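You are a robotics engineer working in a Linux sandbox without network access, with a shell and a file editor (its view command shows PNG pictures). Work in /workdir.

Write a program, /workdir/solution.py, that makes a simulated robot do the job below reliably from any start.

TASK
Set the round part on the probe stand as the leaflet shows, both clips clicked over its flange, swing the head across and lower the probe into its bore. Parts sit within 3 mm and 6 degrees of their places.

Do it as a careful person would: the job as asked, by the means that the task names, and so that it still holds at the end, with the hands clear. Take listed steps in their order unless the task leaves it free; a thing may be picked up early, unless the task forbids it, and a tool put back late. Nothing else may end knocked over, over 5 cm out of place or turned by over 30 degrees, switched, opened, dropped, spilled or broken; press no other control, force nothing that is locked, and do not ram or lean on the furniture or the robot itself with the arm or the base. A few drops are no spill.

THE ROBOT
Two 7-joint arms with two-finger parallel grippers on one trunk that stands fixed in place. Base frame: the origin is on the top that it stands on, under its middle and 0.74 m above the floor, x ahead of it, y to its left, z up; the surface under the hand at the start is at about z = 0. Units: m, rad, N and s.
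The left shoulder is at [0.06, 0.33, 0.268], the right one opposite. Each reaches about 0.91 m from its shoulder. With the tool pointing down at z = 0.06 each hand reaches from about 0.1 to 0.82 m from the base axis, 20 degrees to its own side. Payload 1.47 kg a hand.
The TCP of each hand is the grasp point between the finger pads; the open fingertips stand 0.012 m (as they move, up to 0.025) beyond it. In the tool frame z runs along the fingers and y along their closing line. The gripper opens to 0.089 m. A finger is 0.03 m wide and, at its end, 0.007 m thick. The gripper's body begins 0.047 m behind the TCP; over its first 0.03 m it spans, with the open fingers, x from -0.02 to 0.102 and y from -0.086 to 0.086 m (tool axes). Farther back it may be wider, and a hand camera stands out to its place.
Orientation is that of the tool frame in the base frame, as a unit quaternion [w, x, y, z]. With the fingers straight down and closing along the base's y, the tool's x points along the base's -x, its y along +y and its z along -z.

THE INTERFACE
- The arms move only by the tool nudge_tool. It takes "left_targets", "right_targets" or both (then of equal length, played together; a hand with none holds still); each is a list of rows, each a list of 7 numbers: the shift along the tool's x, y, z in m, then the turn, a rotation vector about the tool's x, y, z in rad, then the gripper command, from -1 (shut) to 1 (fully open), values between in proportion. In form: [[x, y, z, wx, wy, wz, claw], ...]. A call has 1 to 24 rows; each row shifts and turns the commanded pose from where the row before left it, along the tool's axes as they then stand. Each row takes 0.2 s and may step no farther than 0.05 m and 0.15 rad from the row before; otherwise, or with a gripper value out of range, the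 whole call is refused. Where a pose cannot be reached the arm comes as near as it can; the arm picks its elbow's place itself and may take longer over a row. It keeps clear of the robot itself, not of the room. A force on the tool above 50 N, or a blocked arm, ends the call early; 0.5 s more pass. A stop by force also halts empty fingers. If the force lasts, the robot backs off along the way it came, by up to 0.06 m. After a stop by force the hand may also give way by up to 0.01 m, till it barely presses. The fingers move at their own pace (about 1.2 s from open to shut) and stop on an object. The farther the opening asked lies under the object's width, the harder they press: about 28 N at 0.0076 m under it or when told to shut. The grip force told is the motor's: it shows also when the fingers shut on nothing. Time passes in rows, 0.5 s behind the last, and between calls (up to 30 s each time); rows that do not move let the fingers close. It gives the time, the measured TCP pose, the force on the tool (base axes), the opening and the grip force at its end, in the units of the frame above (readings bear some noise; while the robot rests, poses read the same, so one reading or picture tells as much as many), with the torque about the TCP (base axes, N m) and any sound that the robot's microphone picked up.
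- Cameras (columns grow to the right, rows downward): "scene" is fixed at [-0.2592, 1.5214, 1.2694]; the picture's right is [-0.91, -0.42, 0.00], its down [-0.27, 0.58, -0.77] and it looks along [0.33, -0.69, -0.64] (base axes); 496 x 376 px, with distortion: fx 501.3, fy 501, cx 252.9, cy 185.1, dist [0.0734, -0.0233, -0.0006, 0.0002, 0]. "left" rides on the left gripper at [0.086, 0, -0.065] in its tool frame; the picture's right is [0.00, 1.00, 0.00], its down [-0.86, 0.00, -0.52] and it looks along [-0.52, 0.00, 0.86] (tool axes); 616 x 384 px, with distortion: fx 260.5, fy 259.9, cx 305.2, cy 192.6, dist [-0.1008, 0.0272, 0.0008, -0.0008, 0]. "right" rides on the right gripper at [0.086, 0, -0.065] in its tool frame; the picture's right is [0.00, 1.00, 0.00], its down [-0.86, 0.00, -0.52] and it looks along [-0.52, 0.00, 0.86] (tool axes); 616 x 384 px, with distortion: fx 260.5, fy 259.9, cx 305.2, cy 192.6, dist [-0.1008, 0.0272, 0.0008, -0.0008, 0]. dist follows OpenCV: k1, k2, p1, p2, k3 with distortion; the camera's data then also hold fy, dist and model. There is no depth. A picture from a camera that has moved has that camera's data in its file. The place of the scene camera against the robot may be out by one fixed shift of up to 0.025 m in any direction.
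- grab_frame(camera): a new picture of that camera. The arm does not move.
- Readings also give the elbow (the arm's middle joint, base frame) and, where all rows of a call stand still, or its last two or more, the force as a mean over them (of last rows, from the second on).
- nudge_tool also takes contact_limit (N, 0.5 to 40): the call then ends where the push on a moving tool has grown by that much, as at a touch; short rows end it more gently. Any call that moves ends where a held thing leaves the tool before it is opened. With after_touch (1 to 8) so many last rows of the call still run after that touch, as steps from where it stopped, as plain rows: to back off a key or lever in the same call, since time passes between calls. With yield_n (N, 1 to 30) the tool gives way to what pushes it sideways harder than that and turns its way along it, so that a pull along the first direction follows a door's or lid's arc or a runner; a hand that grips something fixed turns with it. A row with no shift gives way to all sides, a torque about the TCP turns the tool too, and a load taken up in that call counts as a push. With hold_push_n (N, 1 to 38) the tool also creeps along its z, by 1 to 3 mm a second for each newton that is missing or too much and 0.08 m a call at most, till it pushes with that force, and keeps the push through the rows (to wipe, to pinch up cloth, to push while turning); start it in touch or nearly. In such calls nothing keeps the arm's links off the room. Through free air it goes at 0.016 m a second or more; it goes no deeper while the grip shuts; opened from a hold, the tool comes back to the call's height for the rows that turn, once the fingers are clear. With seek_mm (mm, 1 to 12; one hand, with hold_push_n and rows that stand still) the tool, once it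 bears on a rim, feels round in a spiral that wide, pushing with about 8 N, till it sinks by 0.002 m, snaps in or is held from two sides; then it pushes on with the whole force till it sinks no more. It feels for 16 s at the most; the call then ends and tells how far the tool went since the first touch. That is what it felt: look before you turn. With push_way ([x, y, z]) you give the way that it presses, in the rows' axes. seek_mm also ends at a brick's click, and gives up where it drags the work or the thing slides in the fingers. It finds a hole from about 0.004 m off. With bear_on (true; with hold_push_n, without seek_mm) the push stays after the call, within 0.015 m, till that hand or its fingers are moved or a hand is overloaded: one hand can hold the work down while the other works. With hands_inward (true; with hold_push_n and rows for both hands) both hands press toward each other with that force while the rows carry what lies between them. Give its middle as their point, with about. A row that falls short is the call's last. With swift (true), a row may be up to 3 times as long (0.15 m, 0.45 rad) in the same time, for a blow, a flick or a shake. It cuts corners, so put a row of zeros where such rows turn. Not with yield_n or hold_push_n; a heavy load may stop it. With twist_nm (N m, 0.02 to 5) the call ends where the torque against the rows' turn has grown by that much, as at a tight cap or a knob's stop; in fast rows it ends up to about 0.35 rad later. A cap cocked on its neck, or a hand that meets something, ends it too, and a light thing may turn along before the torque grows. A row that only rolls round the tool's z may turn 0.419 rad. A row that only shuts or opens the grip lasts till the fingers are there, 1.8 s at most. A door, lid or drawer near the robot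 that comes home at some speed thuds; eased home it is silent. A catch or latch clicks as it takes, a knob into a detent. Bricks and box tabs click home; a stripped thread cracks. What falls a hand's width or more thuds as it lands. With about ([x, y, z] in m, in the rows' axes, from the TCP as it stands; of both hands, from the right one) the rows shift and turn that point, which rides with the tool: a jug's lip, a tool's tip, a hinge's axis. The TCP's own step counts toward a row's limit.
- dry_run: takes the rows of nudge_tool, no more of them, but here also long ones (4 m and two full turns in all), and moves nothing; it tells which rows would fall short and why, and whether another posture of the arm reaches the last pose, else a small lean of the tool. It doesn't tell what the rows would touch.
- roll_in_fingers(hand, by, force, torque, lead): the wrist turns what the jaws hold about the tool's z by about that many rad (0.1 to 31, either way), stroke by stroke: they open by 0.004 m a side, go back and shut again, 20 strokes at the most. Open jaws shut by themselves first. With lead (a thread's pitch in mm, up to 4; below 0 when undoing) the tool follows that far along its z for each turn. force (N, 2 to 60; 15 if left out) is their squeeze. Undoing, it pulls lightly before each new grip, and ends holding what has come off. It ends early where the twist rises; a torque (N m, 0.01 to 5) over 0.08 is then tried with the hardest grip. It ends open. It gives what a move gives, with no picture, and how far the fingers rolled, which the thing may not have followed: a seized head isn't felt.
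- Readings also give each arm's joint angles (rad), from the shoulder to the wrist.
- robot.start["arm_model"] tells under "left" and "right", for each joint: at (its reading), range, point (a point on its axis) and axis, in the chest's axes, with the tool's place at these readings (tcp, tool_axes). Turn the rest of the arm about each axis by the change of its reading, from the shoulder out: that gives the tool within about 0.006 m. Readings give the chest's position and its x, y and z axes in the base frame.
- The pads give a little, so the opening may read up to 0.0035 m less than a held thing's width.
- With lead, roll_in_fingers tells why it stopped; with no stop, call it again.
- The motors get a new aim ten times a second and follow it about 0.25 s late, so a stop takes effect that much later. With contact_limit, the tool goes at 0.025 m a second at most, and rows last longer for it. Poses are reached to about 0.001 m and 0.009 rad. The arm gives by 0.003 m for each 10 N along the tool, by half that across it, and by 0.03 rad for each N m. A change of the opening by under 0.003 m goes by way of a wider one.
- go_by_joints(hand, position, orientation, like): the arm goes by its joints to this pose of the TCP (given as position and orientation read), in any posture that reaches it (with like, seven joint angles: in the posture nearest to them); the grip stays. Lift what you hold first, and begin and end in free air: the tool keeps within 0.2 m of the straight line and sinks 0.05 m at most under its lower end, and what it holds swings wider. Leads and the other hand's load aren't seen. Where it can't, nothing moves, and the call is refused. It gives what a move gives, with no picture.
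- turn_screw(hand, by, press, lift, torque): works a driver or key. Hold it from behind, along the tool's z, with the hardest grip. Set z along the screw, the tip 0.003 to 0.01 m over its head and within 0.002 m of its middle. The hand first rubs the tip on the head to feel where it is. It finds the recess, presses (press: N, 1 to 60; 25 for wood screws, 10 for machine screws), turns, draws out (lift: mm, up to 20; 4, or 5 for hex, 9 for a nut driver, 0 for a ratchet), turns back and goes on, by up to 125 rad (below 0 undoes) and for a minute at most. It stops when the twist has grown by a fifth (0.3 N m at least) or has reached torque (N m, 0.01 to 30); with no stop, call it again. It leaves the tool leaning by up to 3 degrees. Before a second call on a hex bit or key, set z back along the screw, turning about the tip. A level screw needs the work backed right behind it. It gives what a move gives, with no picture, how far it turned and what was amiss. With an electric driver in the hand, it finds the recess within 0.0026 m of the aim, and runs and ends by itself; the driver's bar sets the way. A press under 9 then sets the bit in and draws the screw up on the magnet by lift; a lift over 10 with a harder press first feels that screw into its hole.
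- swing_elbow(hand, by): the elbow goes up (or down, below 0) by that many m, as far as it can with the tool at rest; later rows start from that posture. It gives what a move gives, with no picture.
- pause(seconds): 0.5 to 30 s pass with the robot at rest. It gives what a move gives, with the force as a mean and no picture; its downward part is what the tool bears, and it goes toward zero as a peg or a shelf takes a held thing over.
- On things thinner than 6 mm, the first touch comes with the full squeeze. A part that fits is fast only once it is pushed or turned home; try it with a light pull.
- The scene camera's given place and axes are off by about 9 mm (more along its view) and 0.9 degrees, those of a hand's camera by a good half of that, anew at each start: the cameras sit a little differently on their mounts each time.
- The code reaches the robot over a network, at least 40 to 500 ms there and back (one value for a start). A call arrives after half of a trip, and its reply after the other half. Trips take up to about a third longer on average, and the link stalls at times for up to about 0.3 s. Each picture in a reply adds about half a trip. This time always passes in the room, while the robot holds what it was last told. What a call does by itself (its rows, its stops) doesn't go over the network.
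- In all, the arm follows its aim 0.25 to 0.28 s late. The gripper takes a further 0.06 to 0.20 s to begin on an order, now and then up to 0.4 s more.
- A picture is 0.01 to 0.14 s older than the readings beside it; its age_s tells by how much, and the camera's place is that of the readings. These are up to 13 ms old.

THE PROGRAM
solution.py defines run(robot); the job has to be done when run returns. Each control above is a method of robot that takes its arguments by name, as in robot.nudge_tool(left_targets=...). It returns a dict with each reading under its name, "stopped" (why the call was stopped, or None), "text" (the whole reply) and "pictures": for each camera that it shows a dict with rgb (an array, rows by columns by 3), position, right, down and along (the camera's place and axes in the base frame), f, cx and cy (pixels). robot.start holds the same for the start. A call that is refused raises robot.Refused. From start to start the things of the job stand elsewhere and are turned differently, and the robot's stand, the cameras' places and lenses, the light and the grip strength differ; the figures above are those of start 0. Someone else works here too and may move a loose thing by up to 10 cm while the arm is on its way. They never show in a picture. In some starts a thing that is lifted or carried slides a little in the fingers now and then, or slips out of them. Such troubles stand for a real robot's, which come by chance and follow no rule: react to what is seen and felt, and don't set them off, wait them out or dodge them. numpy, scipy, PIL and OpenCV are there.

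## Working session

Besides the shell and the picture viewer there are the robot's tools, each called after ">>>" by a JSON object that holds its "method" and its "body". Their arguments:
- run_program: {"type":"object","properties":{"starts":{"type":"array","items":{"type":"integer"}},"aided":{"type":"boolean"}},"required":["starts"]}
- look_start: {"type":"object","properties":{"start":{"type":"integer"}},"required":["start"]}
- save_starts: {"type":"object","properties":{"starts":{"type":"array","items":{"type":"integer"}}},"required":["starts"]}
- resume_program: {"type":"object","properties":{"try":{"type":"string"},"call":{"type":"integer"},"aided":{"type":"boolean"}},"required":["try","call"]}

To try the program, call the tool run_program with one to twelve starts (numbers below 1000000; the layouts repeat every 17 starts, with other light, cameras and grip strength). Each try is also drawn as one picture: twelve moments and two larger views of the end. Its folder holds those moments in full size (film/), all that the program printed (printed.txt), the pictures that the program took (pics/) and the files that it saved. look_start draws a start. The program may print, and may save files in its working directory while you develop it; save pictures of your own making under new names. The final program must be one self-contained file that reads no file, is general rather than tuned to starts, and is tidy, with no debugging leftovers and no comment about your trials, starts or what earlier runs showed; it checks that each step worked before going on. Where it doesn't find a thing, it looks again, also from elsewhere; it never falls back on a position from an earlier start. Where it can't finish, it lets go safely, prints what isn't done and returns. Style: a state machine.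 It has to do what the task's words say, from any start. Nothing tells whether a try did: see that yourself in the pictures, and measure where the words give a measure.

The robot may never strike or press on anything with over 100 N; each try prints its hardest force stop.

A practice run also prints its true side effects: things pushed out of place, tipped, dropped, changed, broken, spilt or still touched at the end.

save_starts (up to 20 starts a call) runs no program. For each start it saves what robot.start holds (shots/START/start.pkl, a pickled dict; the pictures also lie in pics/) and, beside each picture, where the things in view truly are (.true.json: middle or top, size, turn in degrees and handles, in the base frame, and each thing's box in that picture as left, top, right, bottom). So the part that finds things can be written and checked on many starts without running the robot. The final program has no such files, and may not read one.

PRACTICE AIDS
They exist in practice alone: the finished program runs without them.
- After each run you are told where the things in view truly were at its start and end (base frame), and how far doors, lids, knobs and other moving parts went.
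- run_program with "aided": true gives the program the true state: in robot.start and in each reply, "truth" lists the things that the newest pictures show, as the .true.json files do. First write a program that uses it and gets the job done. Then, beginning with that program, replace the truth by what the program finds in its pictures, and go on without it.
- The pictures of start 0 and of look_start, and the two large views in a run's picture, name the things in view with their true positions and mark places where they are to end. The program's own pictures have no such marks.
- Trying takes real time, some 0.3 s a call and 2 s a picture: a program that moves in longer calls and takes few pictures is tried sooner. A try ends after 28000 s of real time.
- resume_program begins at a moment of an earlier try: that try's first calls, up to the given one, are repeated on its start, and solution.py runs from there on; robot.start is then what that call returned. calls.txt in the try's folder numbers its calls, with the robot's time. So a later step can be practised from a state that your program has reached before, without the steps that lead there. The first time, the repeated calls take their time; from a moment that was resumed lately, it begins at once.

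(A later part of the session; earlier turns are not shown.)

```bash
cd /workdir; cat src/f_vision.py src/g_lookout.py
```

```text
# ---------------------------------------------------------------- seeing

class Camera:
    """A hand camera: its lens, how it truly sits on its mount, and how the table looks to it."""

    def __init__(self, data):
        self.focal, self.centre = np.array([data["f"], data["fy"]]), np.array([data["cx"], data["cy"]])
        self.distortion = np.array(data["dist"])
        self.size = np.array(data["rgb"].shape[1::-1])
        self.correction = np.eye(4)
        self.gains, self.table_green = np.ones(3), 0.055
        coarse = np.indices(self.size // 4).T * 4 + 1.5
        flat = cv2.undistortPoints(((coarse - self.centre) / self.focal).reshape(-1, 1, 2), np.eye(3), self.distortion)
        rays = np.dstack([flat.reshape(coarse.shape), np.ones(coarse.shape[:2])])
        self.rays = rays / length(rays)[..., None]

    def project(self, points):
        """Pixels of points in the camera's own axes."""
        depth = np.maximum(points[..., 2], 1e-3)
        x, y = (points[..., 0] / depth).clip(-3, 3), (points[..., 1] / depth).clip(-3, 3)
        k1, k2, p1, p2, k3 = self.distortion
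        square = x * x + y * y
        scale = np.where(points[..., 2] > 1e-3, 1 + square * (k1 + square * (k2 + square * k3)), 1e3)
        bent = [x * scale + 2 * p1 * x * y + p2 * (square + 2 * x * x),
                y * scale + 2 * p2 * x * y + p1 * (square + 2 * y * y)]
        return np.stack(bent, -1) * self.focal + self.centre

    def learn_table(self, pictures):
        """Take the greenest of the common colours for the table, and balance the colours on it."""
        rgb = np.vstack([cv2.GaussianBlur(p.rgb, (0, 0), 1.5)[::3, ::3].reshape(-1, 3) for p in pictures])
        red, green, blue = np.log(rgb[(rgb.min(1) > 40) & (rgb.max(1) < 245)]).T
        tint = np.stack([green - (red + blue) / 2, red - blue], 1)
        counts, greens, warmths = np.histogram2d(*tint.T, (np.arange(-0.2, 0.3, 0.004), np.arange(-0.6, 0.6, 0.008)))
        counts = ndimage.gaussian_filter(counts, 2)
        peaks = np.argwhere((counts == ndimage.maximum_filter(counts, 7)) & (counts > 0.25 * counts.max()))
        peak = np.array([greens[peaks[-1, 0]], warmths[peaks[-1, 1]]])
        greenness, warmth = np.median(tint[(np.abs(tint - peak) < (0.02, 0.05)).all(1)], 0)
        self.gains = np.exp([-warmth / 2, -greenness, warmth / 2]).astype(np.float32)
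        self.table_green = float(np.clip(greenness - np.median(tint[tint[:, 0] < greenness - 0.03, 0]), 0.04, 0.08))


class Picture:
    """A picture with the camera's place; what the robot's own spheres cover counts as unseen."""

    def __init__(self, camera, data, blockers):
        self.camera, self.rgb = camera, data["rgb"].astype(np.float32)
        self.stated = shift(data["position"])
        self.stated[:3, :3] = Rotation.from_matrix(np.stack([data["right"], data["down"], data["along"]], 1)).as_matrix()
        centres = apply(inverse(self.pose), blockers[:, :3])
        tangents = np.sqrt(np.maximum(np.square(centres).sum(1) - np.square(blockers[:, 3] + 2 * MM), 1e-6))
        self.open = ~(camera.rays @ centres.T > tangents).any(2)
        self.open[[0, -1]] = self.open[:, [0, -1]] = False

    @property
    def pose(self):
        return self.stated @ self.camera.correction

    @property
    def eye(self):
        return self.pose[:3, 3]

    def project(self, points):
        return self.camera.project(apply(inverse(self.pose), points))

    def shows(self, pixels):
        column, row = np.moveaxis((pixels.clip(0, self.camera.size - 1) / 4).astype(int), -1, 0)
        return self.open[row, column]

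    @cached_property
    def channels(self):
        """Brightness (1 on the table), greenness (0 on grey things, 1 on the table), warmth and redness."""
        rgb = cv2.GaussianBlur(self.rgb, (0, 0), 0.6) * self.camera.gains
        red, green, blue = np.moveaxis(rgb, -1, 0)
        bright = (red + green + blue) / 3 + 3
        greenness = cv2.GaussianBlur(green - (red + blue) / 2, (0, 0), 1.0) / self.camera.table_green + bright
        is_table = (np.abs(greenness / bright - 1) < 0.4) & (np.abs(red - blue) < 0.06 * bright) & (bright > 50)
        level = np.percentile(bright[is_table], 60) if is_table.mean() > 0.02 else np.float32(125)
        return bright / level, greenness / level, ((red + green) / 2 - blue) / level, (red - green) / level

    @cached_property
    def colours(self):
        """For each colour, how surely each pixel shows it (0 to 1)."""
        bright, green, warm, red = self.channels
        green, warm, red = green / bright, warm / (bright + 0.1), red / (bright + 0.1)
        plain = ramp(np.abs(warm), 0.3, 0.15)
        dark_line = ramp(bright / cv2.morphologyEx(bright, cv2.MORPH_CLOSE, np.ones((7, 7))), 0.88, 0.74)
        table = (ramp(green, 0.3, 0.7) * ramp(np.abs(warm), 0.2, 0.1) * ramp(bright, 0.3, 0.45) * ramp(bright, 1.6, 1.4)
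                 * (1 - dark_line))
        grey = plain * ramp(green, 0.8, 0.4)
        dark, pale = ramp(bright, 0.95, 0.65) * (1 - table) * plain, grey * ramp(bright, 0.6, 1.0)
        maps = {"table": table, "other": 1 - table, "dark": dark, "light": ramp(bright, 0.4, 0.8),
                "pale": pale, "dull": 1 - pale, "slate": grey * ramp(warm, 0.02, -0.03) * ramp(bright, 0.4, 0.6),
                "glass": ramp(green, 0.4, 1.2) * plain,
                "pit": ramp(bright / cv2.medianBlur(cv2.blur(bright, (15, 15)), 3), 0.95, 0.6),
                "brass": ramp(warm, 0.12, 0.5) * ramp(red - 0.7 * warm, 0.12, 0),
                "red": ramp(red, 0.12, 0.55) * ramp(red - warm, -0.1, 0.1)}
        shown = np.kron(self.open, np.ones((4, 4), bool))
        return {name: np.where(shown, image, 0.3).astype(np.float16) for name, image in maps.items()}

    def colour_at(self, colour, points):
        pixels = (self.project(points) + 0.5).clip(0, self.camera.size - 1).astype(int)
        return self.colours[colour][pixels[..., 1], pixels[..., 0]].astype(np.float32)

    @cached_property
    def contrasts(self):
        """For each colour, an image that drops at the edge of a patch of that colour."""
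        bright, green, warm, red = self.channels
        return {"brass": warm, "red": red, "steel": -0.4 * green, "pale": bright - 0.3 * green,
                "light": bright, "dark": -bright}

    def outline(self, kind, pose):
        """Points along the thing's silhouette and marks: colour, points in its frame, pixels, outward normals, size."""
        pieces = [piece for piece in kind.shape.pieces if piece.colour]
        marks = [m for m in kind.marks if apply(inverse(pose), self.eye)[2] > m.heights[0]]
        hulls = []
        for piece in pieces + marks:
            pixels = self.project(apply(pose, piece.vertices))
            order = cv2.convexHull(pixels.astype(np.float32), returnPoints=False).ravel()
            sides = np.roll(pixels[order], -1, 0) - pixels[order]
            hulls.append((piece, order, pixels[order], sides[:, ::-1] * [1, -1] / (length(sides)[:, None] + 1e-9)))
        for index, (piece, order, corners, normals) in enumerate(hulls):
            run = np.concatenate([[0], np.cumsum(length(np.roll(corners, -1, 0) - corners))])
            if not 8 < run[-1] < 3000:
                continue
            where = np.interp(np.linspace(0, run[-1], int(np.clip(run[-1] / 2.5, 12, 70)), endpoint=False),
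                              run, np.arange(len(run)))
            side, part = where.astype(int), (where % 1)[:, None]
            points = piece.vertices[order[side]] * (1 - part) + piece.vertices[np.roll(order, -1)[side]] * part
            pixels = self.project(apply(pose, points))
            keep = self.shows(pixels)
            for other, _, other_corners, other_normals in hulls[:len(pieces) * (index < len(pieces))]:
                if other is not piece:
                    beyond = (pixels + 1.5 * normals[side])[:, None] - other_corners
                    keep &= (beyond * other_normals).sum(-1).max(1) > 0.5
            if keep.any():
                yield piece.colour, points[keep], pixels[keep], normals[side][keep], run[-1] / np.pi

    def edges(self, kind, pose, reach):
        """Outline points, their normals, the pixels where edges show within reach, and whether one does."""
        offsets = np.arange(-reach - 1.25, reach + 1.3, 0.5)
        found = [(np.zeros((0, 3)), np.zeros((0, 2)), np.zeros((0, 2)), np.zeros(0, bool))]
        for colour, points, pixels, normals, size in self.outline(kind, pose):
            if reach > 3 and size < 2 * reach:
                continue
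            across = (pixels[:, None] + offsets[:, None] * normals[:, None]).astype(np.float32)
            profile = cv2.remap(self.contrasts[colour], across, None, cv2.INTER_CUBIC)
            drop, at = profile[:, :-3] - profile[:, 3:], offsets[:-3] + 0.75
            best = (drop / (1 + 0.5 * (at / reach) ** 2))[:, 1:-1].argmax(1) + 1
            before, top, after = (drop[np.arange(len(drop)), best + k] for k in (-1, 0, 1))
            bend = np.minimum(before + after - 2 * top, -1e-6)
            offset = at[best] + 0.25 * ((before - after) / bend).clip(-2, 2)
            found.append((points, normals, pixels + offset[:, None] * normals, (top > 0.045) & (np.abs(offset) < reach)))
        return [np.concatenate(column) for column in zip(*found)]

    def support(self, kind, pose, within=1.0):
        """The share of the thing's outline along which the picture shows an edge."""
        points, normals, seen, shown = self.edges(kind, pose, 2.5)
        off = ((self.project(apply(pose, points)) - seen) * normals).sum(1)
        return (shown / (1 + (off / within) ** 4)).sum() / max(len(points), 25)


def likeness(samples, poses, pictures):
    """How well the colours fit (0 to 1), for each picture and pose."""
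    return np.array([np.mean([picture.colour_at(colour, apply(poses, points)).mean(-1)
                              for colour, points in samples.items()], 0) for picture in pictures])


def agreed_likeness(samples, poses, pictures):
    """The likeness mainly in the three pictures that fit best, as the others may have something in the way.

    Bare table seen where the thing's main colour should be counts against it in any picture.
    """
    scores = likeness(samples, poses, pictures)
    bare = likeness({"table": next(iter(samples.values()))}, poses, pictures)
    return 0.8 * np.sort(scores, 0)[-3:].mean(0) + 0.2 * scores.mean(0) - 0.4 * bare.max(0)


def looseness(kind):
    """How far a first guess of a pose may be off, along and about each of the thing's axes."""
    leans = kind.waist is not None
    return np.array([1, 1, 1, leans, leans, not kind.is_round]) * np.repeat([4 * MM, 8 * DEG], 3)


def fit(kind, pose, pictures, reaches=(3, 2, 1.5), play=None, calibrate=False):
    """Move a pose until its outline lies on the pictures' edges; the camera's mount may be fitted along.

    Each of the six rows of play is one way, and how far, the pose may be off.
    """
    camera = pictures[0].camera
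    play = block_diag(np.diag(looseness(kind)) if play is None else play,
                      np.diag(np.repeat([4 * MM, 0.5 * DEG], 3) * calibrate))
    about, trials = shift(0, 0, kind.anchor), np.vstack([np.zeros(12), play * 0.01])
    for reach in reaches:
        rows = []
        for picture in pictures:
            points, normals, seen, shown = picture.edges(kind, pose, reach)
            views = inverse(picture.pose @ motion(trials[:, 6:])) @ pose @ about @ motion(trials[:, :6]) @ inverse(about)
            rows.append(((camera.project(apply(views, points[shown])) - seen[shown]) * normals[shown]).sum(-1))
        off = np.hstack(rows)
        slopes, step = (off[1:] - off[0]) / 0.01, np.zeros(12)
        for scale in reach * np.array([1, 0.7, 0.5, 0.35, 0.3, 0.3]):
            weighted = slopes / (1 + ((off[0] + step @ slopes) / scale) ** 2)
            step = -np.linalg.solve(weighted @ slopes.T + 2 * np.eye(12), weighted @ off[0])
        pose = pose @ about @ motion((step @ play)[:6]) @ inverse(about)
        camera.correction = camera.correction @ motion((step @ play)[6:])
    return pose


def calibrated(pose, near, far):
    """The stand's pose on the table, fitted together with the camera's mount."""
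    pose, play = shift(0, 0, -pose[2, 3]) @ pose, np.diag(looseness(STAND) * [1, 1, 0, 0, 0, 1])
    pose = fit(STAND, pose, near, (14, 8), play, calibrate=True)
    views = near + [picture for picture in far if likeness(STAND.samples, pose[None], [picture]) > 0.6]
    return fit(STAND, pose, views, (5, 3, 2, 1.5, 1.5), play, calibrate=True)


def rated(kind, pose, pictures):
    """The thing that fits the pictures near a pose; its quality tells how well it does."""
    scores = likeness(kind.samples, pose[None], pictures)[:, 0]
    views = [pictures[k] for k in np.argsort(-scores)[:4] if scores[k] > max(0.55, 0.75 * scores.max())]
    if len(views) < 2:
        return Thing(kind, pose, 0.0)
    pose = fit(kind, pose, views)
    support = np.sort([view.support(kind, pose) for view in views])[-3:].mean()
    return Thing(kind, pose, support * agreed_likeness(kind.samples, pose[None], pictures)[0])


def is_gone(thing, pictures):
    """Whether a picture shows bare table where the thing should be."""
    return likeness({"table": next(iter(thing.kind.samples.values()))}, thing.pose[None], pictures).max() > 0.8


def likely_spots(kind, pictures, centre, radius):
    """Places within a circle where the pictures hint at a thing of this kind, the likeliest first."""
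    pace = np.clip(kind.shape.reach / 12, 3 * MM, 9 * MM)
    span = np.arange(-radius, radius, pace)
    heights = np.arange(0.007, 0.08, 0.005) if kind.anchor else [0.0]
    spots = np.stack(np.meshgrid(centre[0] + span, centre[1] + span, heights), -1).reshape(-1, 3)
    spots = spots[length(spots[:, :2] - centre[:2]) < radius]
    if kind.anchor:
        middle = {colour: points[:1] for colour, points in kind.hint.items()}
        spots = spots[np.sort(likeness(middle, shift(spots), pictures), 0)[-2:].mean(0) > 0.4]
    scores = agreed_likeness(kind.hint, shift(spots), pictures)
    spots = spots[np.argsort(-scores)[:(scores > 0.35).sum()]]
    while len(spots):
        yield spots[0]
        spots = spots[length(spots - spots[0]) > 0.6 * kind.shape.reach]


def guesses(kind, spot, pictures, random):
    """A few different poses near a spot whose colours fit well."""
    count = 4000 if kind.anchor else 40 if kind.is_round else 6000
    poses = shift(spot + random.normal(size=(count, 3)) * 0.09 * kind.shape.reach * [1, 1, kind.anchor > 0])
    if kind.anchor:
        poses[:, :3, :3] = Rotation.random(count, random).as_matrix()
    else:
        poses = poses @ turn(2, random.uniform(-np.pi, np.pi, count))
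    about = shift(0, 0, kind.anchor)
    corners = kind.shape.vertices[::4]

    def merit(anchored):
        own = anchored.reshape(-1, 4, 4) @ inverse(about)
        sunk = ramp(apply(own, corners)[..., 2].min(1), -2 * MM, -12 * MM)
        return (agreed_likeness(kind.samples, own, pictures) - sunk).reshape(anchored.shape[:-2])

    poses = poses[np.argsort(-merit(poses))]
    directions = np.round(1.5 * poses[:, :3, 2 if kind.anchor else 0])
    poses = poses[np.unique(directions, axis=0, return_index=True)[1]]
    play = looseness(kind) * (np.array([0.6, 0.6, 0.6, 2, 2, 2]) if kind.anchor else np.array([1, 1, 0, 0, 0, 1]))
    for scale in np.geomspace(1, 0.15, 10):
        steps = random.normal(size=(len(poses), 30, 6)) * play * scale * (np.arange(30) > 0)[:, None]
        tried = poses[:, None] @ motion(steps)
        merits = merit(tried)
        best = np.argsort(-merits.max(1))[:max(int(0.75 * len(poses)), 10)]
        poses = tried[best, merits[best].argmax(1)]
    if kind.anchor and kind.is_round:
        poses = np.stack([poses, poses @ turn(0, np.pi) @ shift(0, 0, 5 * MM)], 1).reshape(-1, 4, 4)
    axes, chosen = slice(2, 3) if kind.is_round else slice(0, 3), []
    for pose in poses:
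        if all(np.abs(pose[:3, axes] - other[:3, axes]).max() > 0.5 for other in chosen):
            chosen.append(pose)
    return [pose @ inverse(about) for pose in chosen[:4]]


def find(kind, pictures, centre, radius, most=1):
    """Up to so many things of a kind within a circle, the one that fits the pictures best first."""
    random = np.random.default_rng(0)
    spots = itertools.islice(likely_spots(kind, pictures, centre, radius), 2 * most + 3)
    found = [rated(kind, pose, pictures) for spot in spots for pose in guesses(kind, spot, pictures, random)]
    things = []
    for thing in sorted(found, key=lambda t: -t.quality):
        if thing.quality > 0.25 and not any(thing.overlaps(other) for other in things):
            things.append(thing)
    return things[:most]


class Lookout:
    """Brings the hand camera to places from which it sees what is asked for."""

    MOUNT = np.array([0.086, 0.0, -0.065])
    SQUINT = 21 * DEG       # between the fingers' direction and the line of sight to the open part of a picture

    def __init__(self, robot, pilot):
        self.robot, self.pilot, self.arm, self.world = robot, pilot, pilot.arm, pilot.world
        self.camera = Camera(robot.start["pictures"][self.arm.side])

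    def snap(self):
        data = self.robot.grab_frame(camera=self.arm.side)["pictures"][self.arm.side]
        fingers = finger_spheres(self.arm.gap)
        centres, radii = self.arm.kinematics.link_spheres(self.arm.kinematics.frames(self.arm.joints))
        blockers = np.column_stack([np.vstack([apply(self.arm.pose, fingers[:, :3]), centres[0]]),
                                    np.concatenate([fingers[:, 3], radii])])
        return Picture(self.camera, data, blockers)

    def look(self, points, distance, lean=30 * DEG, earlier=(), without=(), yaw=None):
        """A picture of some points, leaning by about so much, from another side than the earlier pictures."""
        target, hand = np.mean(points, 0), hand_spheres(FULL_GAP)
        yaws, leans, spans = (grid.ravel() for grid in np.meshgrid(
            np.arange(24) * 15 * DEG, np.array([-55, -42, -30, -15, 0, 15, 30]) * DEG, [1, 1.3]))
        poses = (shift(target) @ turn(2, yaws) @ turn(1, np.pi + leans) @ shift(-distance * spans[:, None] * UP)
                 @ turn(1, self.SQUINT) @ shift(-self.MOUNT))
        eyes = apply(poses, self.MOUNT)
        lines = points[:, None] + (eyes[:, None, None] - points[:, None]) * np.geomspace(0.03, 1, 24)[:, None]
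        hidden = (self.world.altered(without).distance(lines) < 0).any(-1).mean(-1)
        costs = 6 * hidden + (np.abs(np.abs(leans) - lean) / (20 * DEG)) ** 2 + 2 * (spans - 1)
        if yaw is not None:
            costs += np.abs(wrap(yaws - yaw))
        for picture in earlier:
            former = (picture.eye - target) / length(picture.eye - target)
            costs += 3 * ramp(np.arccos(((eyes - target) @ former / length(eyes - target)).clip(-1, 1)), 50 * DEG, 0)
        room = self.world.clearance(apply(poses, hand[:, :3]), hand[:, 3], floor=0.035)
        costs = np.where(room > self.pilot.BERTH, costs + 0.01 / np.maximum(room, 0.01), np.inf)
        options = []
        for k in np.argsort(costs)[:min(np.isfinite(costs).sum(), 80)]:
            posture = self.pilot.posture([poses[k]], hand)
            if posture:
                options.append((costs[k] + posture[0] + 0.25 * np.abs(posture[1] - self.arm.joints).max(), posture[1]))
            if len(options) == 10:
                break
        if self.arm.opening != FULL_GAP:
            self.arm.grip(FULL_GAP)
        for _, joints in sorted(options, key=lambda option: option[0])[:4]:
            with contextlib.suppress(NoWay):
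                self.pilot.travel(joints, hand)
                return self.snap()
        raise NoWay("no place to look from")

    def look_round(self, points, count=3, distance=0.16, without=(), earlier=()):
        pictures = []
        for _ in range(count):
            pictures.append(self.look(points, distance, earlier=[*earlier, *pictures], without=without))
        return pictures
```

```bash
cd /workdir; cat src/i_fitter.py src/j_job.py
```

```text
# ---------------------------------------------------------------- handling

class Fitter:
    """Picks a thing up and puts it into a seat, checking by sight and by touch."""

    TOUCH = 4.0

    def __init__(self, pilot, lookout):
        self.pilot, self.lookout, self.arm, self.world = pilot, lookout, pilot.arm, pilot.world
        self.thing = self.in_hand = None
        self.way_out = None

    @property
    def held_pose(self):
        return self.arm.pose @ self.in_hand

    def load(self):
        """The hand with what it holds, as spheres."""
        core = apply(self.in_hand, self.thing.kind.shape.core[::2])
        return np.vstack([hand_spheres(self.arm.gap), np.insert(core, 3, 0.4 * self.thing.kind.shape.reach, 1)])

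    def has_hold(self, kind):
        return -4 * MM < self.arm.gap - kind.width < 2 * MM

    def check_hold(self):
        if not self.has_hold(self.thing.kind):
            raise Setback(f"the {self.thing.kind.name} is not in the fingers")

    def pick(self, thing, access):
        kind = thing.kind
        self.arm.grip(access.opening)
        self.pilot.travel(access.joints, hand_spheres(access.opening))
        if is_gone(thing, [self.lookout.snap()]):
            raise Setback(f"the {kind.name} has been moved")
        self.way_out = access
        self.arm.slide(access.grip, 0.01, contact_limit=self.TOUCH)
        if length(self.arm.pose[:3, 3] - access.grip[:3, 3]) > 2.5 * MM:
            raise Setback(f"the fingers touched something on their way to the {kind.name}")
        self.arm.grip(0)
        self.thing, self.in_hand = thing, inverse(access.hold)
        self.in_hand[[0, 2], 3] += difference(self.arm.pose, access.grip)[[0, 2]]
        self.world.things.remove(thing)
        self.check_hold()
        self.withdraw()
        self.check_hold()

    def withdraw(self):
        """Leave the place of the last grip the way the hand came."""
        access, self.way_out = self.way_out, None
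        left = HOVER - (self.arm.aim[:3, 3] - access.grip[:3, 3]) @ access.lift / HOVER
        self.arm.slide(shift(access.lift * max(left, 0) / HOVER) @ self.arm.aim)

    def let_go(self):
        self.arm.grip(self.way_out.opening)
        self.thing = None
        self.withdraw()

    def look_at_load(self):
        """See how the thing sits between the pads; tells how far it has slid."""
        kind, picture, expected = self.thing.kind, self.lookout.snap(), self.held_pose
        x, y, z = self.in_hand[:3, :3]
        play = block_diag(np.array([x * 3 * MM, y * 0.4 * MM, z * 3 * MM]),
                          np.array([x * 0.5 * DEG, y * 8 * DEG, UP * 4 * DEG * (not kind.is_round)]))
        poses = [fit(kind, expected, [picture], reaches, play) for reaches in ((3, 2, 1.5), (10, 6, 4, 3, 2, 1.5))]
        supports = [picture.support(kind, pose) for pose in poses]
        pose = poses[int(supports[1] > supports[0] + 0.05)]
        slid = length(apply(pose, kind.shape.core) - apply(expected, kind.shape.core)).max()
        self.lookout.robot.note('load', np.round(supports, 2), round(picture.support(kind, expected), 2), (difference(self.in_hand, inverse(self.arm.pose) @ pose) * ([1e3] * 3 + [1 / DEG] * 3)).round(1), round(slid * 1e3, 1))
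        if slid < 2 * MM:
            return 0.0
        self.in_hand = inverse(self.arm.pose) @ pose
        return slid

    def carry(self, seat):
        """Bring the held thing over its seat."""
        for _ in range(4):
            holds = turn(2, SPINS if seat.any_spin else [0])[:, None] @ inverse(self.in_hand)
            access = Accesses(self.pilot, self.world, seat.kind, seat.pose, holds, 3 * MM, drop=seat.drop).best()
            if access is None:
                raise NoWay(f"the hand cannot bring the {seat.kind.name} to its place")
            self.pilot.travel(access.joints, self.load())
            self.check_hold()
            if not self.look_at_load():
                break
        return access

    def put(self, seat):
        access = self.way_out = self.carry(seat)
        home = access.grip[2, 3]
        rise = (access.grip @ self.in_hand)[2, 3] - seat.pose[2, 3]
        self.arm.slide(shift(0, 0, seat.depth - rise + 3 * MM) @ access.grip, contact_limit=self.TOUCH)
        self.arm.slide(shift(0, 0, 0 if rise > MM else -3 * MM) @ access.grip, 0.004, contact_limit=self.TOUCH)
        self.lookout.robot.note('height', round((self.arm.pose[2, 3] - home) * 1e3, 1), 'rise', round(rise * 1e3, 1))
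        if self.arm.pose[2, 3] > home + 2.5 * MM:
            self.press(8, seek_mm=5)
            self.lookout.robot.note('height', round((self.arm.pose[2, 3] - home) * 1e3, 1))
        self.check_hold()
        if seat.clicks:
            self.lookout.snap()
            for force in (6, 10, 14, 18, 24):
                self.press(force)
                self.lookout.robot.note('height', round((self.arm.pose[2, 3] - home) * 1e3, 1))
                if 'click' in self.arm.reply['text']:
                    break
        self.held_at = shift(0, 0, -rise) @ self.held_pose
        self.let_go()

    def press(self, force, **options):
        """Push straight down until the force is there."""
        self.arm.nudge(np.zeros((8, 6)), hold_push_n=force, push_way=(-self.arm.aim[2, :3]).tolist(), **options)


# ---------------------------------------------------------------- the job

class Job:
    """The state machine: each state is a method that returns the next one."""

    LOOSE = (GLASS, PIN, PART, CLIP)
    PATIENCE = 8            # setbacks that one step of the leaflet may take

    def __init__(self, robot):
        self.arm, self.other_arm = Arm(robot, "left"), Arm(robot, "right")
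        self.world = World(self.arm.kinematics.base)
        self.pilot = Pilot(self.arm, self.world)
        self.lookout = Lookout(robot, self.pilot)
        self.fitter = Fitter(self.pilot, self.lookout)
        self.stand = self.head = None
        self.seats, self.setbacks, self.searches = [], 0, 0
        self.seat = self.target = self.goal = self.access = self.last_seen = None

    def run(self, state=None):
        state = state or self.get_ready
        while state:
            try:
                state = self.step(state)
            except Setback as setback:
                print(f"setback: {setback}")
                self.setbacks += 1
                state = self.recover

    def step(self, state):
        return state()

    def loose(self, kind):
        seated = [seat.thing for seat in self.seats]
        return [thing for thing in self.world.things if thing.kind is kind and thing not in seated]

    def take_stock(self, pictures, centre, radius):
        """Bring the known things up to date with what new pictures show within a circle; returns those seen."""
        seen = []
        for kind in self.LOOSE:
            seated = [seat.thing for seat in self.seats if seat.thing and seat.kind is kind]
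            if len(seated) == kind.count:
                continue
            found = [thing for thing in find(kind, pictures, centre, radius, kind.count)
                     if not any(thing.overlaps(other) for other in seated)]
            kept = []
            for old in self.loose(kind):
                self.world.things.remove(old)
                same = [thing for thing in found if length(thing.middle - old.middle) < 0.02]
                if same:
                    same[0].troubles = old.troubles
                elif not is_gone(old, pictures):
                    kept.append(old)
            self.world.things += sorted(found + kept, key=lambda t: -t.quality)[:kind.count - len(seated)]
            seen += found
        self.world.update_clutter(pictures)
        return [thing for thing in seen if thing in self.world.things]

    def get_ready(self):
        """Raise both hands and park the one that is not needed."""
        for arm in (self.other_arm, self.arm):
            arm.slide(shift(0, 0, 0.38 - arm.pose[2, 3]) @ arm.pose, 0.045)
        kinematics = self.other_arm.kinematics
        options = kinematics.postures(shift(0.25, -0.62, 0.4) @ turn(2, 1.5) @ turn(1, np.pi))
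        costs = 0.1 * np.abs(options - self.other_arm.joints).sum(1) - 3 * kinematics.frames(options)[:, 2, 2, 3]
        self.other_arm.jump(options[costs.argmin()])
        return self.find_stand

    def find_stand(self):
        """Look over the table from above, then round the stage, which also shows how the camera sits on its mount."""
        far = [self.lookout.look(np.array([[x, y, 0.3]]), 0.14, lean=0, yaw=0)
               for x, y in ((0.14, 0.72), (0.25, 0.48), (0.16, 0.12), (0.4, 0.2))]
        self.lookout.camera.learn_table(far)
        found = find(STAND, far, np.array([0.25, 0.4, 0]), 0.5)
        if not found:
            raise Setback("the stand is not to be seen")
        stand = found[0]
        head = Thing(HEAD, stand.pose @ COLUMN)
        self.world.things += [stand, head]
        self.world.update_clutter(far)
        near = self.lookout.look_round(apply(stand.pose, rings((45, 42, 6))), 4, 0.19)
        stand.pose = calibrated(stand.pose, near, far)
        head.pose = stand.pose @ COLUMN
        self.stand, self.head, self.seats = stand, head, leaflet(stand.pose)
        self.world.clutter = Clutter()
        self.world.update_clutter(far + near)
        pictures = far + near + [
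            self.lookout.look(apply(stand.pose, lattice([80, 150], [100, 160], [10])), 0.28, lean=45 * DEG),
            self.lookout.look(apply(stand.pose, lattice([80, 170], [-90, -200], [10])), 0.3, lean=20 * DEG)]
        centre = apply(stand.pose, [0, -0.08, 0])
        self.world.things += find(HOLDER, pictures, centre, 0.36)
        self.take_stock(pictures, centre, 0.36)
        return self.choose

    def choose(self):
        """The leaflet's next step, and a thing for it."""
        self.seat = next((seat for seat in self.seats if seat.thing is None), None)
        if self.seat is None:
            return self.swing
        things = self.loose(self.seat.kind)
        if not things:
            return self.search
        self.target = min(things, key=lambda thing: thing.troubles - 0.5 * thing.is_upright - 0.3 * thing.quality)
        return self.inspect

    def search(self):
        """Look for a missing thing where it was last seen, then all round the stand."""
        centre, pictures = apply(self.stand.pose, [0, -0.08, 0]), []
        if self.searches == 0 and self.last_seen is not None:
            centre = self.last_seen * [1, 1, 0]
            pictures = self.lookout.look_round(centre + rings((70, 10, 6)), 3, 0.26)
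        else:
            for spot in apply(self.stand.pose @ turn(2, self.searches), rings((160, 10, 5))):
                with contextlib.suppress(NoWay):
                    pictures += self.lookout.look_round(spot + rings((70, 0, 6)), 2, 0.3)
        self.searches += 1
        self.take_stock(pictures, centre, 0.2 if len(pictures) <= 3 else 0.46)
        if not self.loose(self.seat.kind):
            raise Setback(f"no {self.seat.kind.name} is to be seen")
        return self.choose

    def inspect(self):
        """Close-ups of the chosen thing and its neighbours."""
        thing, pictures = self.target, []
        self.last_seen = thing.middle
        thing.troubles += 1
        for count in (3, 2):
            points = apply(thing.pose, thing.kind.shape.core[::3])
            pictures += self.lookout.look_round(points, count, without=[thing], earlier=pictures)
            seen = [other for other in self.take_stock(pictures, thing.middle, 0.07) if other.kind is thing.kind]
            if seen:
                thing = self.target = min(seen, key=lambda other: length(other.middle - thing.middle))
                if thing.quality > 0.5 and length(thing.middle - points.mean(0)) < 0.035:
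                    return self.plan
            elif thing not in self.world.things:
                break
        if seen and thing.quality > 0.35:
            return self.plan
        self.world.things = self.world.altered([thing]).things
        self.searches = 0
        raise Setback(f"the {thing.kind.name} is not where it was")

    def plan(self):
        """Find a hold that takes the thing to its seat, or else to a place from which there is one."""
        thing, kind = self.target, self.target.kind
        world, holds = self.world.altered([thing]), holds_on(kind)[0]
        goals = [(0, self.seat)]
        if kind.anchor and not thing.is_upright:
            goals += [(self.DETOUR, Seat("the holder", kind, holder.pose @ shift(x * MM, y * MM, 0.020 - PEG_LENGTH), PEG_LENGTH, 6 * MM))
                      for holder in self.loose(HOLDER) for x, y in HOLDER_HOLES]
        for play in (4 * MM, 2.5 * MM):
            picks, limit, self.access = Accesses(self.pilot, world, kind, squared_up(thing), holds, play, (0, 0.5)), 14, None
            for extra, goal in goals:
                puts = Accesses(self.pilot, world, kind, goal.pose, holds, 3 * MM, drop=goal.drop)
                transfer = best_transfer(kind, picks, puts, goal.any_spin, limit - extra)
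                if transfer:
                    limit, self.access, self.goal = transfer[0] + extra, transfer[1], goal
                    self.lookout.robot.note('option', goal.name, round(transfer[0], 2), 'lean', [round(np.arccos(-a.grip[2, 2]) / DEG) for a in transfer[1:]], (inverse(transfer[1].hold)[:3, 3] * 1e3).round(1))
            if self.access:
                return self.pick
        raise Setback(f"the fingers cannot get at the {kind.name}")

    DETOUR = 0.5

    def pick(self):
        self.fitter.pick(self.target, self.access)
        return self.put

    def put(self):
        self.fitter.put(self.goal)
        self.target.pose, self.last_seen = self.fitter.held_at, self.goal.pose[:3, 3]
        self.world.things.append(self.target)
        return self.check if self.goal is self.seat else self.inspect

    def check(self):
        """See that the thing sits as the leaflet shows."""
        thing, seat = self.target, self.seat
        pictures = self.lookout.look_round(apply(seat.pose, seat.kind.shape.core[::3]), 3, without=[thing])
        seen = rated(seat.kind, seat.pose, pictures)
        off = difference(seat.pose @ shift(seat.kind.shape.middle), seen.pose @ shift(seat.kind.shape.middle))
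        self.lookout.robot.note('check', round(seen.quality, 2), (off * ([1e3] * 3 + [1 / DEG] * 3)).round(1))
        thing.pose, seat.thing, self.setbacks, self.searches = seat.pose, thing, 0, 0
        return self.choose

    def swing(self):
        return None

    def recover(self):
        """Get the hand clear and empty, and go on from what is then known."""
        if self.setbacks > self.PATIENCE:
            return None
        if self.fitter.way_out:
            self.fitter.let_go()
        return self.choose if self.stand else self.find_stand


def run(robot):
    Job(robot).run()
```

```bash
cd /workdir; for f in hook trace off load show mklay plan1 why x; do echo "#### $f"; cat dev/$f.py; done; cat mk.sh lg; ls lay runs
```

```text
#### hook


# ---- development hook
import pickle,time
np.set_printoptions(precision=3,suppress=True,linewidth=190)
DESC=1
def describe(t):
    R=t.pose[:3,:3]; return f"{t.kind.name} q{t.quality:.2f} mid {(t.middle*1e3).round(1)} tilt {np.arccos(R[2,2].clip(-1,1))/DEG:.1f} axis {heading(R[:,2])/DEG:.0f} x {heading(R[:,0])/DEG:.0f}/{np.arcsin(R[2,0].clip(-1,1))/DEG:.0f}"
class Proxy:
    def __init__(s,robot):
        s._r=robot; s.start=robot.start; s.state=robot.start; s.n=0; s.calls=0; s.log=open('log.txt','w'); s.truth=robot.start.get('truth')
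    def __getattr__(s,name):
        f=getattr(s._r,name)
        if name=='Refused': return f
        def call(**kw):
            try: r=f(**kw); s.calls+=1
            except s._r.Refused as e: print(s.calls,name,'REFUSED',e,np.round(kw.get('like',0),2),file=s.log); raise
            if name=='grab_frame':
                p=dict(r['pictures'][kw['camera']]); p['rgb']=cv2.imencode('.png',p['rgb'][:,:,::-1])[1]; s.truth=r.get('truth')
                pickle.dump(dict(pic=p,state={k:v for k,v in s.state.items() if k not in('pictures','truth')},truth=r.get('truth')),open(f'v{s.n:03d}.pkl','wb')); print(f'{s.calls} PIC v{s.n:03d}',file=s.log); s.n+=1
            elif 'left_position' in r:
                s.state=r; notes=[l for l in r['text'].split('\n') if l and not l.startswith(('t:','left_','right_','chest','left joints','right joints'))]
                if name=='go_by_joints' and kw['hand']=='left':
                    dq=np.abs(np.array(kw['like'])-r['left_joint angles']).max(); notes.append(np.round(r['left_joint angles'],1))
                    if dq>0.2: notes+=['POSTURE',np.round(kw['like'],1)]
                rows=kw.get('left_targets'); what=name if rows is None else f"nudge{len(rows)} {(np.sum(rows,0)[:3]*1e3).round(1)} c{rows[-1][6]:.2f} "+str({k:(np.round(v,2).tolist()) for k,v in kw.items() if k!='left_targets'} or '')
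                print(s.calls,f"t{r['t']}",what,'->',(np.array(r['left_position'])*1e3).round(1),'F',r['left_contact_force'],'gap',round(r['left_finger_gap']*1e3,1),r['left_gripper_force'],*[n.replace('(left hand): the force on the tool changed by as much as was asked; the commanded pose now lies on the row\'s line, as far along as the tool got','touch') if isinstance(n,str) else n for n in notes],file=s.log)
            s.log.flush(); return r
        return call
    def note(s,*a): print('#',*[round(float(x),2) if isinstance(x,np.floating) else x for x in a],file=s.log); s.log.flush()
#### trace

KINDS={k.name:k for k in (STAND,HEAD,HOLDER,GLASS,PART,PIN,CLIP)}
class TracedJob(Job):
    def step(s,state):
        r=s.lookout.robot; t0=time.process_time(); name=state.__name__
        if name in('choose','inspect','plan','swing','lower','check') and s.stand and not s.fitter.thing: s.save(name)
        r.note('STATE',name,'call',r.calls)
        try: nxt=state()
        except Setback as e: r.note('SETBACK',e); raise
        if name in('find_stand','search'):
            r.note('cam',(difference(np.eye(4),s.lookout.camera.correction)*1e3).round(1),'stand',(s.stand.pose[:3,3]*1e3).round(1))
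            for t in s.world.things[4:]: r.note('   ',describe(t))
        if name in('inspect',): r.note('   ',describe(s.target))
        return nxt
    def save(s,name):
        c=s.lookout.camera; T=s.world.things; ix=lambda t:T.index(t) if t in T else None
        pickle.dump(dict(state=name,cam=(c.correction,c.gains,c.table_green),things=[(t.kind.name,t.pose,t.quality,t.troubles) for t in T[2:]],heights=s.world.clutter.heights.astype(np.float32),
            seats=[ix(x.thing) for x in s.seats],target=ix(s.target),joints=s.arm.joints,opening=s.arm.opening,last_seen=s.last_seen,start=s.start),open(f's{s.lookout.robot.calls:03d}.pkl','wb'))
    def restore(s,d):
        c=s.lookout.camera; c.correction,c.gains,c.table_green=d['cam']; T=s.world.things
        T+=[Thing(KINDS[n],p,q,k) for n,p,q,k in d['things']]; s.world.clutter.heights=d['heights']; s.world.clutter.rebuild()
        s.stand,s.head=T[2:4]; s.seats=leaflet(s.stand.pose)
        for x,k in zip(s.seats,d['seats']): x.thing=T[k] if k else None
        s.target=T[d['target']] if d['target'] else None; s.seat=next((x for x in s.seats if not x.thing),None); s.arm.opening=d['opening']; s.last_seen=d['last_seen']
        return getattr(s,d['state'])
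def begin(robot,resume=None):
    d=None
    if resume:
        d=pickle.load(open(f'/workdir/runs/{resume[0]}/s{resume[1]:03d}.pkl','rb'))
        robot.start={**d['start'],**{k:v for k,v in robot.start.items() if k!='pictures'}}
    p=Proxy(robot); job=TracedJob(p)
    job.start={k:v for k,v in robot.start.items() if k!='pictures'}; job.start['pictures']={'left':{**robot.start['pictures']['left'],'rgb':np.zeros(robot.start['pictures']['left']['rgb'].shape[:2]+(0,),np.uint8)}}
    if d: p.calls=resume[1]
    return job,(job.restore(d) if d else None)
RESUME=None
def run(robot):
    t0=time.time(); job,state=begin(robot,RESUME); job.run(state); print('real',round(time.time()-t0),'cpu',round(time.process_time()),'seated',sum(x.thing is not None for x in job.seats))
#### off
exec(open('/workdir/dev/load.py').read())
_d=describe
exec(open('/workdir/dev/trace.py').read())
class Fake:
    class Refused(Exception): pass
    calls=0
    def note(s,*a): print('#',*[round(float(x),2) if isinstance(x,np.floating) else x for x in a])
def offline(run,call):
    d=pickle.load(open(f'/workdir/runs/{run}/s{call:03d}.pkl','rb')); r=Fake(); r.start=dict(d['start'])
    job=TracedJob(r); job.restore(d); setq(job,d['joints']); return job
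def setq(job,q):
    T=KIN.frames(q)[0,6]; job.arm.reply={**job.arm.reply,'left_joint angles':q,'left_position':T[:3,3],'left_orientation':np.roll(Rotation.from_matrix(T[:3,:3]).as_quat(),1)}
def pics(run,ks,job): return load([f'/workdir/runs/{run}/v{k:03d}.pkl' for k in ks],job.lookout.camera)
def last(run,i=-1): return int(sorted(glob.glob(f'/workdir/runs/{run}/s[0-9]*.pkl'))[i][-7:-4])
SURVEYS=[r.split('/')[-1] for r in sorted(glob.glob('/workdir/runs/02[12]_*')) if glob.glob(r+'/s0*.pkl')]
def truthof(P,name):
    L={}
    for p in P:
        for t in (p.truth['things'] if isinstance(p.truth,dict) else p.truth or []):
            if t['name']==name: L[tuple(np.round(t['centre'][:2],2))]=t
    return list(L.values())
def layout(k):
    d=pickle.load(open(f'/workdir/lay/s{k:03d}.pkl','rb')); r=Fake(); r.start=dict(d['start'])
    job=TracedJob(r); job.restore(d); setq(job,np.array([-.5,-.5,.1,2.2,0,1.4,1.])); return job
LAYOUTS=[int(f[-7:-4]) for f in sorted(glob.glob('/workdir/lay/s*.pkl'))]
#### load
import glob,pickle,time,sys
for _f in sorted(glob.glob('/workdir/src/*.py')): exec(compile(open(_f).read(),_f,'exec'))
np.set_printoptions(precision=3,suppress=True,linewidth=190)
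S0=_S=pickle.load(open('/workdir/shots/0/start.pkl','rb'))
KIN=Kinematics(_S['arm_model']['left'],_S['chest position'])
def load(files,camera=None):
    out=[]
    for f in files:
        d=pickle.load(open(f,"rb"))
        if d["pic"]["rgb"].ndim<3: d["pic"]["rgb"]=cv2.imdecode(d["pic"]["rgb"],1)[:,:,::-1].copy()
        st=d['state']; camera=camera or Camera(d['pic'])
        T=shift(st['left_position']); T[:3,:3]=Rotation.from_quat(np.roll(st['left_orientation'],-1)).as_matrix()
        fs=finger_spheres(st['left_finger_gap']); c,r=KIN.link_spheres(KIN.frames(np.array(st['left_joint angles'])))
        p=Picture(camera,d['pic'],np.vstack([np.c_[apply(T,fs[:,:3]),fs[:,3]],np.c_[c[0],r]])); p.name=f.split('/')[-1][:-4]; p.tool=T; p.truth=d.get('truth'); p.state=st; out.append(p)
    return out
def describe(t):
    R=t.pose[:3,:3]; return f"{t.kind.name} q{t.quality:.2f} mid {(t.middle*1e3).round(1)} tilt {np.arccos(R[2,2].clip(-1,1))/DEG:.1f} axis {heading(R[:,2])/DEG:.0f} x {heading(R[:,0])/DEG:.0f}/{np.arcsin(R[2,0].clip(-1,1))/DEG:.0f}"
def draw(p,things,scale=2,around=None,half=50):
    im=cv2.resize(p.rgb[:,:,::-1].astype(np.uint8),None,fx=scale,fy=scale,interpolation=cv2.INTER_CUBIC)
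    for t in things:
        pts,n,seen,ok=p.edges(t.kind,t.pose,2.5)
        for uv,o in zip(p.project(apply(t.pose,pts)),ok): cv2.circle(im,tuple(((uv+.5)*scale*16-8).astype(int).tolist()),12,(255,255,0) if o else (255,0,255),-1,cv2.LINE_AA,4)
    if around is not None:
        c=((p.project(around).clip(-999,1999)+.5)*scale).astype(int); h=half*scale
        im=cv2.getRectSubPix(im,(2*h,2*h),(float(c[0]),float(c[1])))
    return im
def sheet(ims,n,out='/workdir/pics/a.png'):
    h=max(i.shape[0] for i in ims);w=max(i.shape[1] for i in ims)
    ims=[cv2.copyMakeBorder(i,0,h-i.shape[0],0,w-i.shape[1],0) for i in ims]
    while len(ims)%n: ims.append(ims[0]*0)
    cv2.imwrite(out,np.vstack([np.hstack(ims[i:i+n]) for i in range(0,len(ims),n)]))
def loadrun(run):
    P=load(sorted(glob.glob(f'/workdir/runs/{run}/v*.pkl'))); cam=P[0].camera; cam.learn_table(P[:4])
    cam.correction,sp=pickle.load(open(f'/workdir/runs/{run}/calib.pkl','rb')); return P,Thing(STAND,sp)
#### show
import sys; exec(open('/workdir/dev/load.py').read())
run=sys.argv[1]; n=int(sys.argv[2]); ims=[]
for k in sys.argv[3:]:
    d=pickle.load(open(f'/workdir/runs/{run}/v{int(k):03d}.pkl','rb')); im=cv2.imdecode(d['pic']['rgb'],1); cv2.putText(im,k,(5,20),0,0.7,(0,0,255),2); ims.append(im)
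sheet(ims,n)
#### mklay
__name__='x'; exec(open('/workdir/dev/recal.py').read())
import os
for r in (sys.argv[1:] or SURVEYS):
    job,P,pose=recal(r); job.stand.pose=pose; job.head.pose=pose@COLUMN; job.seats=leaflet(pose); W=job.world
    P=load([f'/workdir/runs/{r}/v{k:03d}.pkl' for k in range(len(P))],job.lookout.camera)
    old=[t for t in W.things[4:] if t.kind is not HOLDER]; W.things=W.things[:4]+find(HOLDER,P[:10],apply(pose,[0,-.08,0]),.36)
    if not any(t.kind is GLASS for t in old): old+=offline(r,last(r,0)).loose(GLASS)
    for t in old:
        V=[p for p in P[10:] if length(p.eye-t.middle)<0.3 and p.shows(p.project(t.middle[None]))[0] and not is_gone(t,[p])]
        f=find(t.kind,V,t.middle,0.04,2) if len(V)>1 else []
        f=[x for x in f+[rated(t.kind,t.pose,V)] if length(x.middle-t.middle)<0.025]
        n=max(f,key=lambda x:x.quality)
        if n.quality<0.5 or length(n.middle-t.middle)>0.005: print(r,describe(t),'->',describe(n),len(V))
        W.things.append(n)
    if r[-2:]!='28': W.clutter=Clutter(); W.update_clutter(P)
    else: W.clutter=Clutter(); W.update_clutter(P[:10])
    job.start=job.lookout.robot.start; job.lookout.robot.calls=int(r.split('start')[1])%17; os.chdir('/workdir/lay'); job.save('choose')
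#### plan1
exec(open('/workdir/dev/off.py').read())
lean=lambda a: round(np.arccos(-a.grip[2,2])/DEG)
for k in LAYOUTS[int(sys.argv[1])::2]:
    job=layout(k); out=[]
    for seat in job.seats:
        kind=seat.kind; best=None; t0=time.time()
        thing=min(job.loose(kind),key=lambda t:-0.5*t.is_upright-0.3*t.quality)
        world,holds=job.world.altered([thing]),holds_on(kind)[0]
        goals=[(0,seat)]
        if kind.anchor and not thing.is_upright:
            goals+=[(0.5,Seat('H',kind,h.pose@shift(x*MM,y*MM,0.008),PEG_LENGTH,6*MM)) for h in job.loose(HOLDER) for x,y in HOLDER_HOLES]
        picks,limit=Accesses(job.pilot,world,kind,squared_up(thing),holds,3*MM,(0,0.5)),14
        for extra,goal in goals:
            tr=best_transfer(kind,picks,Accesses(job.pilot,world,kind,goal.pose,holds,3*MM,drop=goal.drop),goal.any_spin,limit-extra)
            if tr: limit,best=tr[0]+extra,(tr,goal)
        if best:
            tr,goal=best; s=f"{kind.name[:4]}{'>H' if goal.name=='H' else ''} {tr[0]:.1f} {lean(tr[1])}/{lean(tr[2])}"+('F' if abs(tr[1].joints[4])>1.6 else '')
        else:
            a=picks.best(); s=f"{kind.name[:4]} NONE{(thing.middle[:2]*1e3).round()} "+(f"pick{picks.costs.min():.1f}" if a else 'nopick')
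        out.append(s); thing.pose=seat.pose; seat.thing=thing
    print(k,' | '.join(out),flush=True)
#### why
exec(open('/workdir/dev/off.py').read())
def why(k,kind,at,play=3*MM):
    job=layout(k); thing=min(job.loose(kind),key=lambda t:length(t.middle[:2]*1e3-at)); world=job.world.altered([thing]); holds=holds_on(kind)[0]
    A=Accesses(job.pilot,world,kind,squared_up(thing),holds,play,(0,0.5,1)); print('==',k,describe(thing))
    f=lambda m: f"{len({(s,A.tilts[h]) for s,h in zip(*np.nonzero(m))})}"
    m0=A.room>0; s='tips '+f(m0)
    r=A.room_left(A.grips,A.room,((A.opened,MM),(A.shut,MM))); s+=' fingers '+f(r>0)
    r=A.room_left(A.grips,r,((HAND_BODY,5*MM),)); s+=' body '+f(r>0)
    G={(sp,A.tilts[h]):h for sp,h in zip(*np.nonzero(r>0))}; n=np.zeros(5,int); ex=[]
    for (sp,t),h in G.items():
        q=KIN.postures(A.grips[sp,h]); nat=job.pilot.is_natural(q) if len(q) else np.zeros(0,bool); n[0]+=len(q)>0; n[1]+=nat.any()
        if len(q):
            fr=KIN.frames(q); hand=hand_spheres(A.opening); own=KIN.self_room(fr,hand); c,rad=KIN.link_spheres(fr); o=KIN.owner>1; w=job.world.clearance(c[:,o],rad[o])-0.012
            n[2]+=((own>0)&(w>0)).any(); ok=nat&(own>0)&(w>0); n[3]+=ok.any()
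            A.examine((sp,(A.tilts==t)&np.isfinite(A.costs[sp]))); way=np.isfinite(A.costs[sp,A.tilts==t]).any(); n[4]+=way and ok.any()
            sc=np.minimum(own,w)-0.02*~nat; i=sc.argmax(); z=A.grips[sp,h,:3,2]
            ex.append((sc[i],f"lean {np.arccos(-z[2])/DEG:.0f} toward {heading(z)/DEG:.0f} own {own[i]*1e3:.0f} links {w[i]*1e3:.0f} nat {nat[i]} way {way} room {r[sp,A.tilts==t].max()*1e3:.1f} q {q[i].round(1)}"))
    print(s,'ik/natural/clear/both/+way',n)
    for _,e in sorted(ex,reverse=True)[:3]: print('   ',e)
if __name__=='__main__':
    for k,kind,at in [(1,PART,(413,451)),(2,PART,(359,503)),(6,PART,(354,500)),(7,PART,(359,683)),(0,PIN,(81,405)),(0,PIN,(161,370)),(0,CLIP,(200,330)),(1,CLIP,(167,78)),(5,CLIP,(176,81)),(9,CLIP,(198,257))][int(sys.argv[1])::2]: why(k,kind,at)
#### x
def run(robot):
    t0=time.time(); job,_=begin(robot); r=job.lookout.robot
    job.step(job.get_ready); job.step(job.find_stand); job.save('choose')
    for kind in job.LOOSE:
        job.seat=next(s for s in job.seats if s.kind is kind)
        for _ in range(kind.count+2):
            todo=[t for t in job.loose(kind) if t.troubles==0]
            try:
                if not todo and len(job.loose(kind))<kind.count: job.step(job.search); continue
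                if not todo: break
                job.target=todo[0]; job.step(job.inspect)
            except Setback: pass
    for t in job.world.things: t.troubles=0
    job.save('choose'); r.note('END')
    for t in job.world.things[4:]: r.note('   ',describe(t))
    print('real',round(time.time()-t0),'cpu',round(time.process_time()),'things',len(job.world.things)-4)
#!/bin/bash
cd /workdir; cat src/*.py $(for f in "$@"; do echo dev/$f.py; done) > solution.py; python -m py_compile solution.py && wc -l solution.py
#!/bin/bash
# compact log: lg run [from] [to]
sed 's/stopped in row . (left hand): it sank and bears again, or is held from two sides; the commanded pose is now the measured one/SANK/; s/.push_way.: \[[^]]*\]//; s/go_by_joints/go/; s/.contact_limit.: /lim/; s/the left tool went since the first touch/went/; s/  */ /g' /workdir/runs/$1*/log.txt | awk -v a=${2:-0} -v b=${3:-99999} '$1+0>0{c=$1+0} c>=a&&c<=b' | cut -c1-${W:-260}
lay:
s000.pkl
s001.pkl
s002.pkl
s003.pkl
s004.pkl
s005.pkl
s006.pkl
s007.pkl
s008.pkl
s009.pkl
s011.pkl
s012.pkl
s013.pkl
s014.pkl
s015.pkl
s016.pkl

runs:
002_start0
003_start0
004_start0
005_start0
006_start0
007_start1
008_start1
009_start8
010_start0
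011_start1
011_start12
011_start5
011_start8
012_start13
012_start4
012_start6
012_start8
013_start8
014_start8
015_start4
016_start4
017_start4
018_start4
018_start9
019_start4
020_start4
021_start17
021_start18
021_start19
021_start20
021_start22
021_start23
021_start24
021_start25
022_start26
022_start27
022_start28
022_start29
022_start30
022_start31
022_start32
022_start33
```

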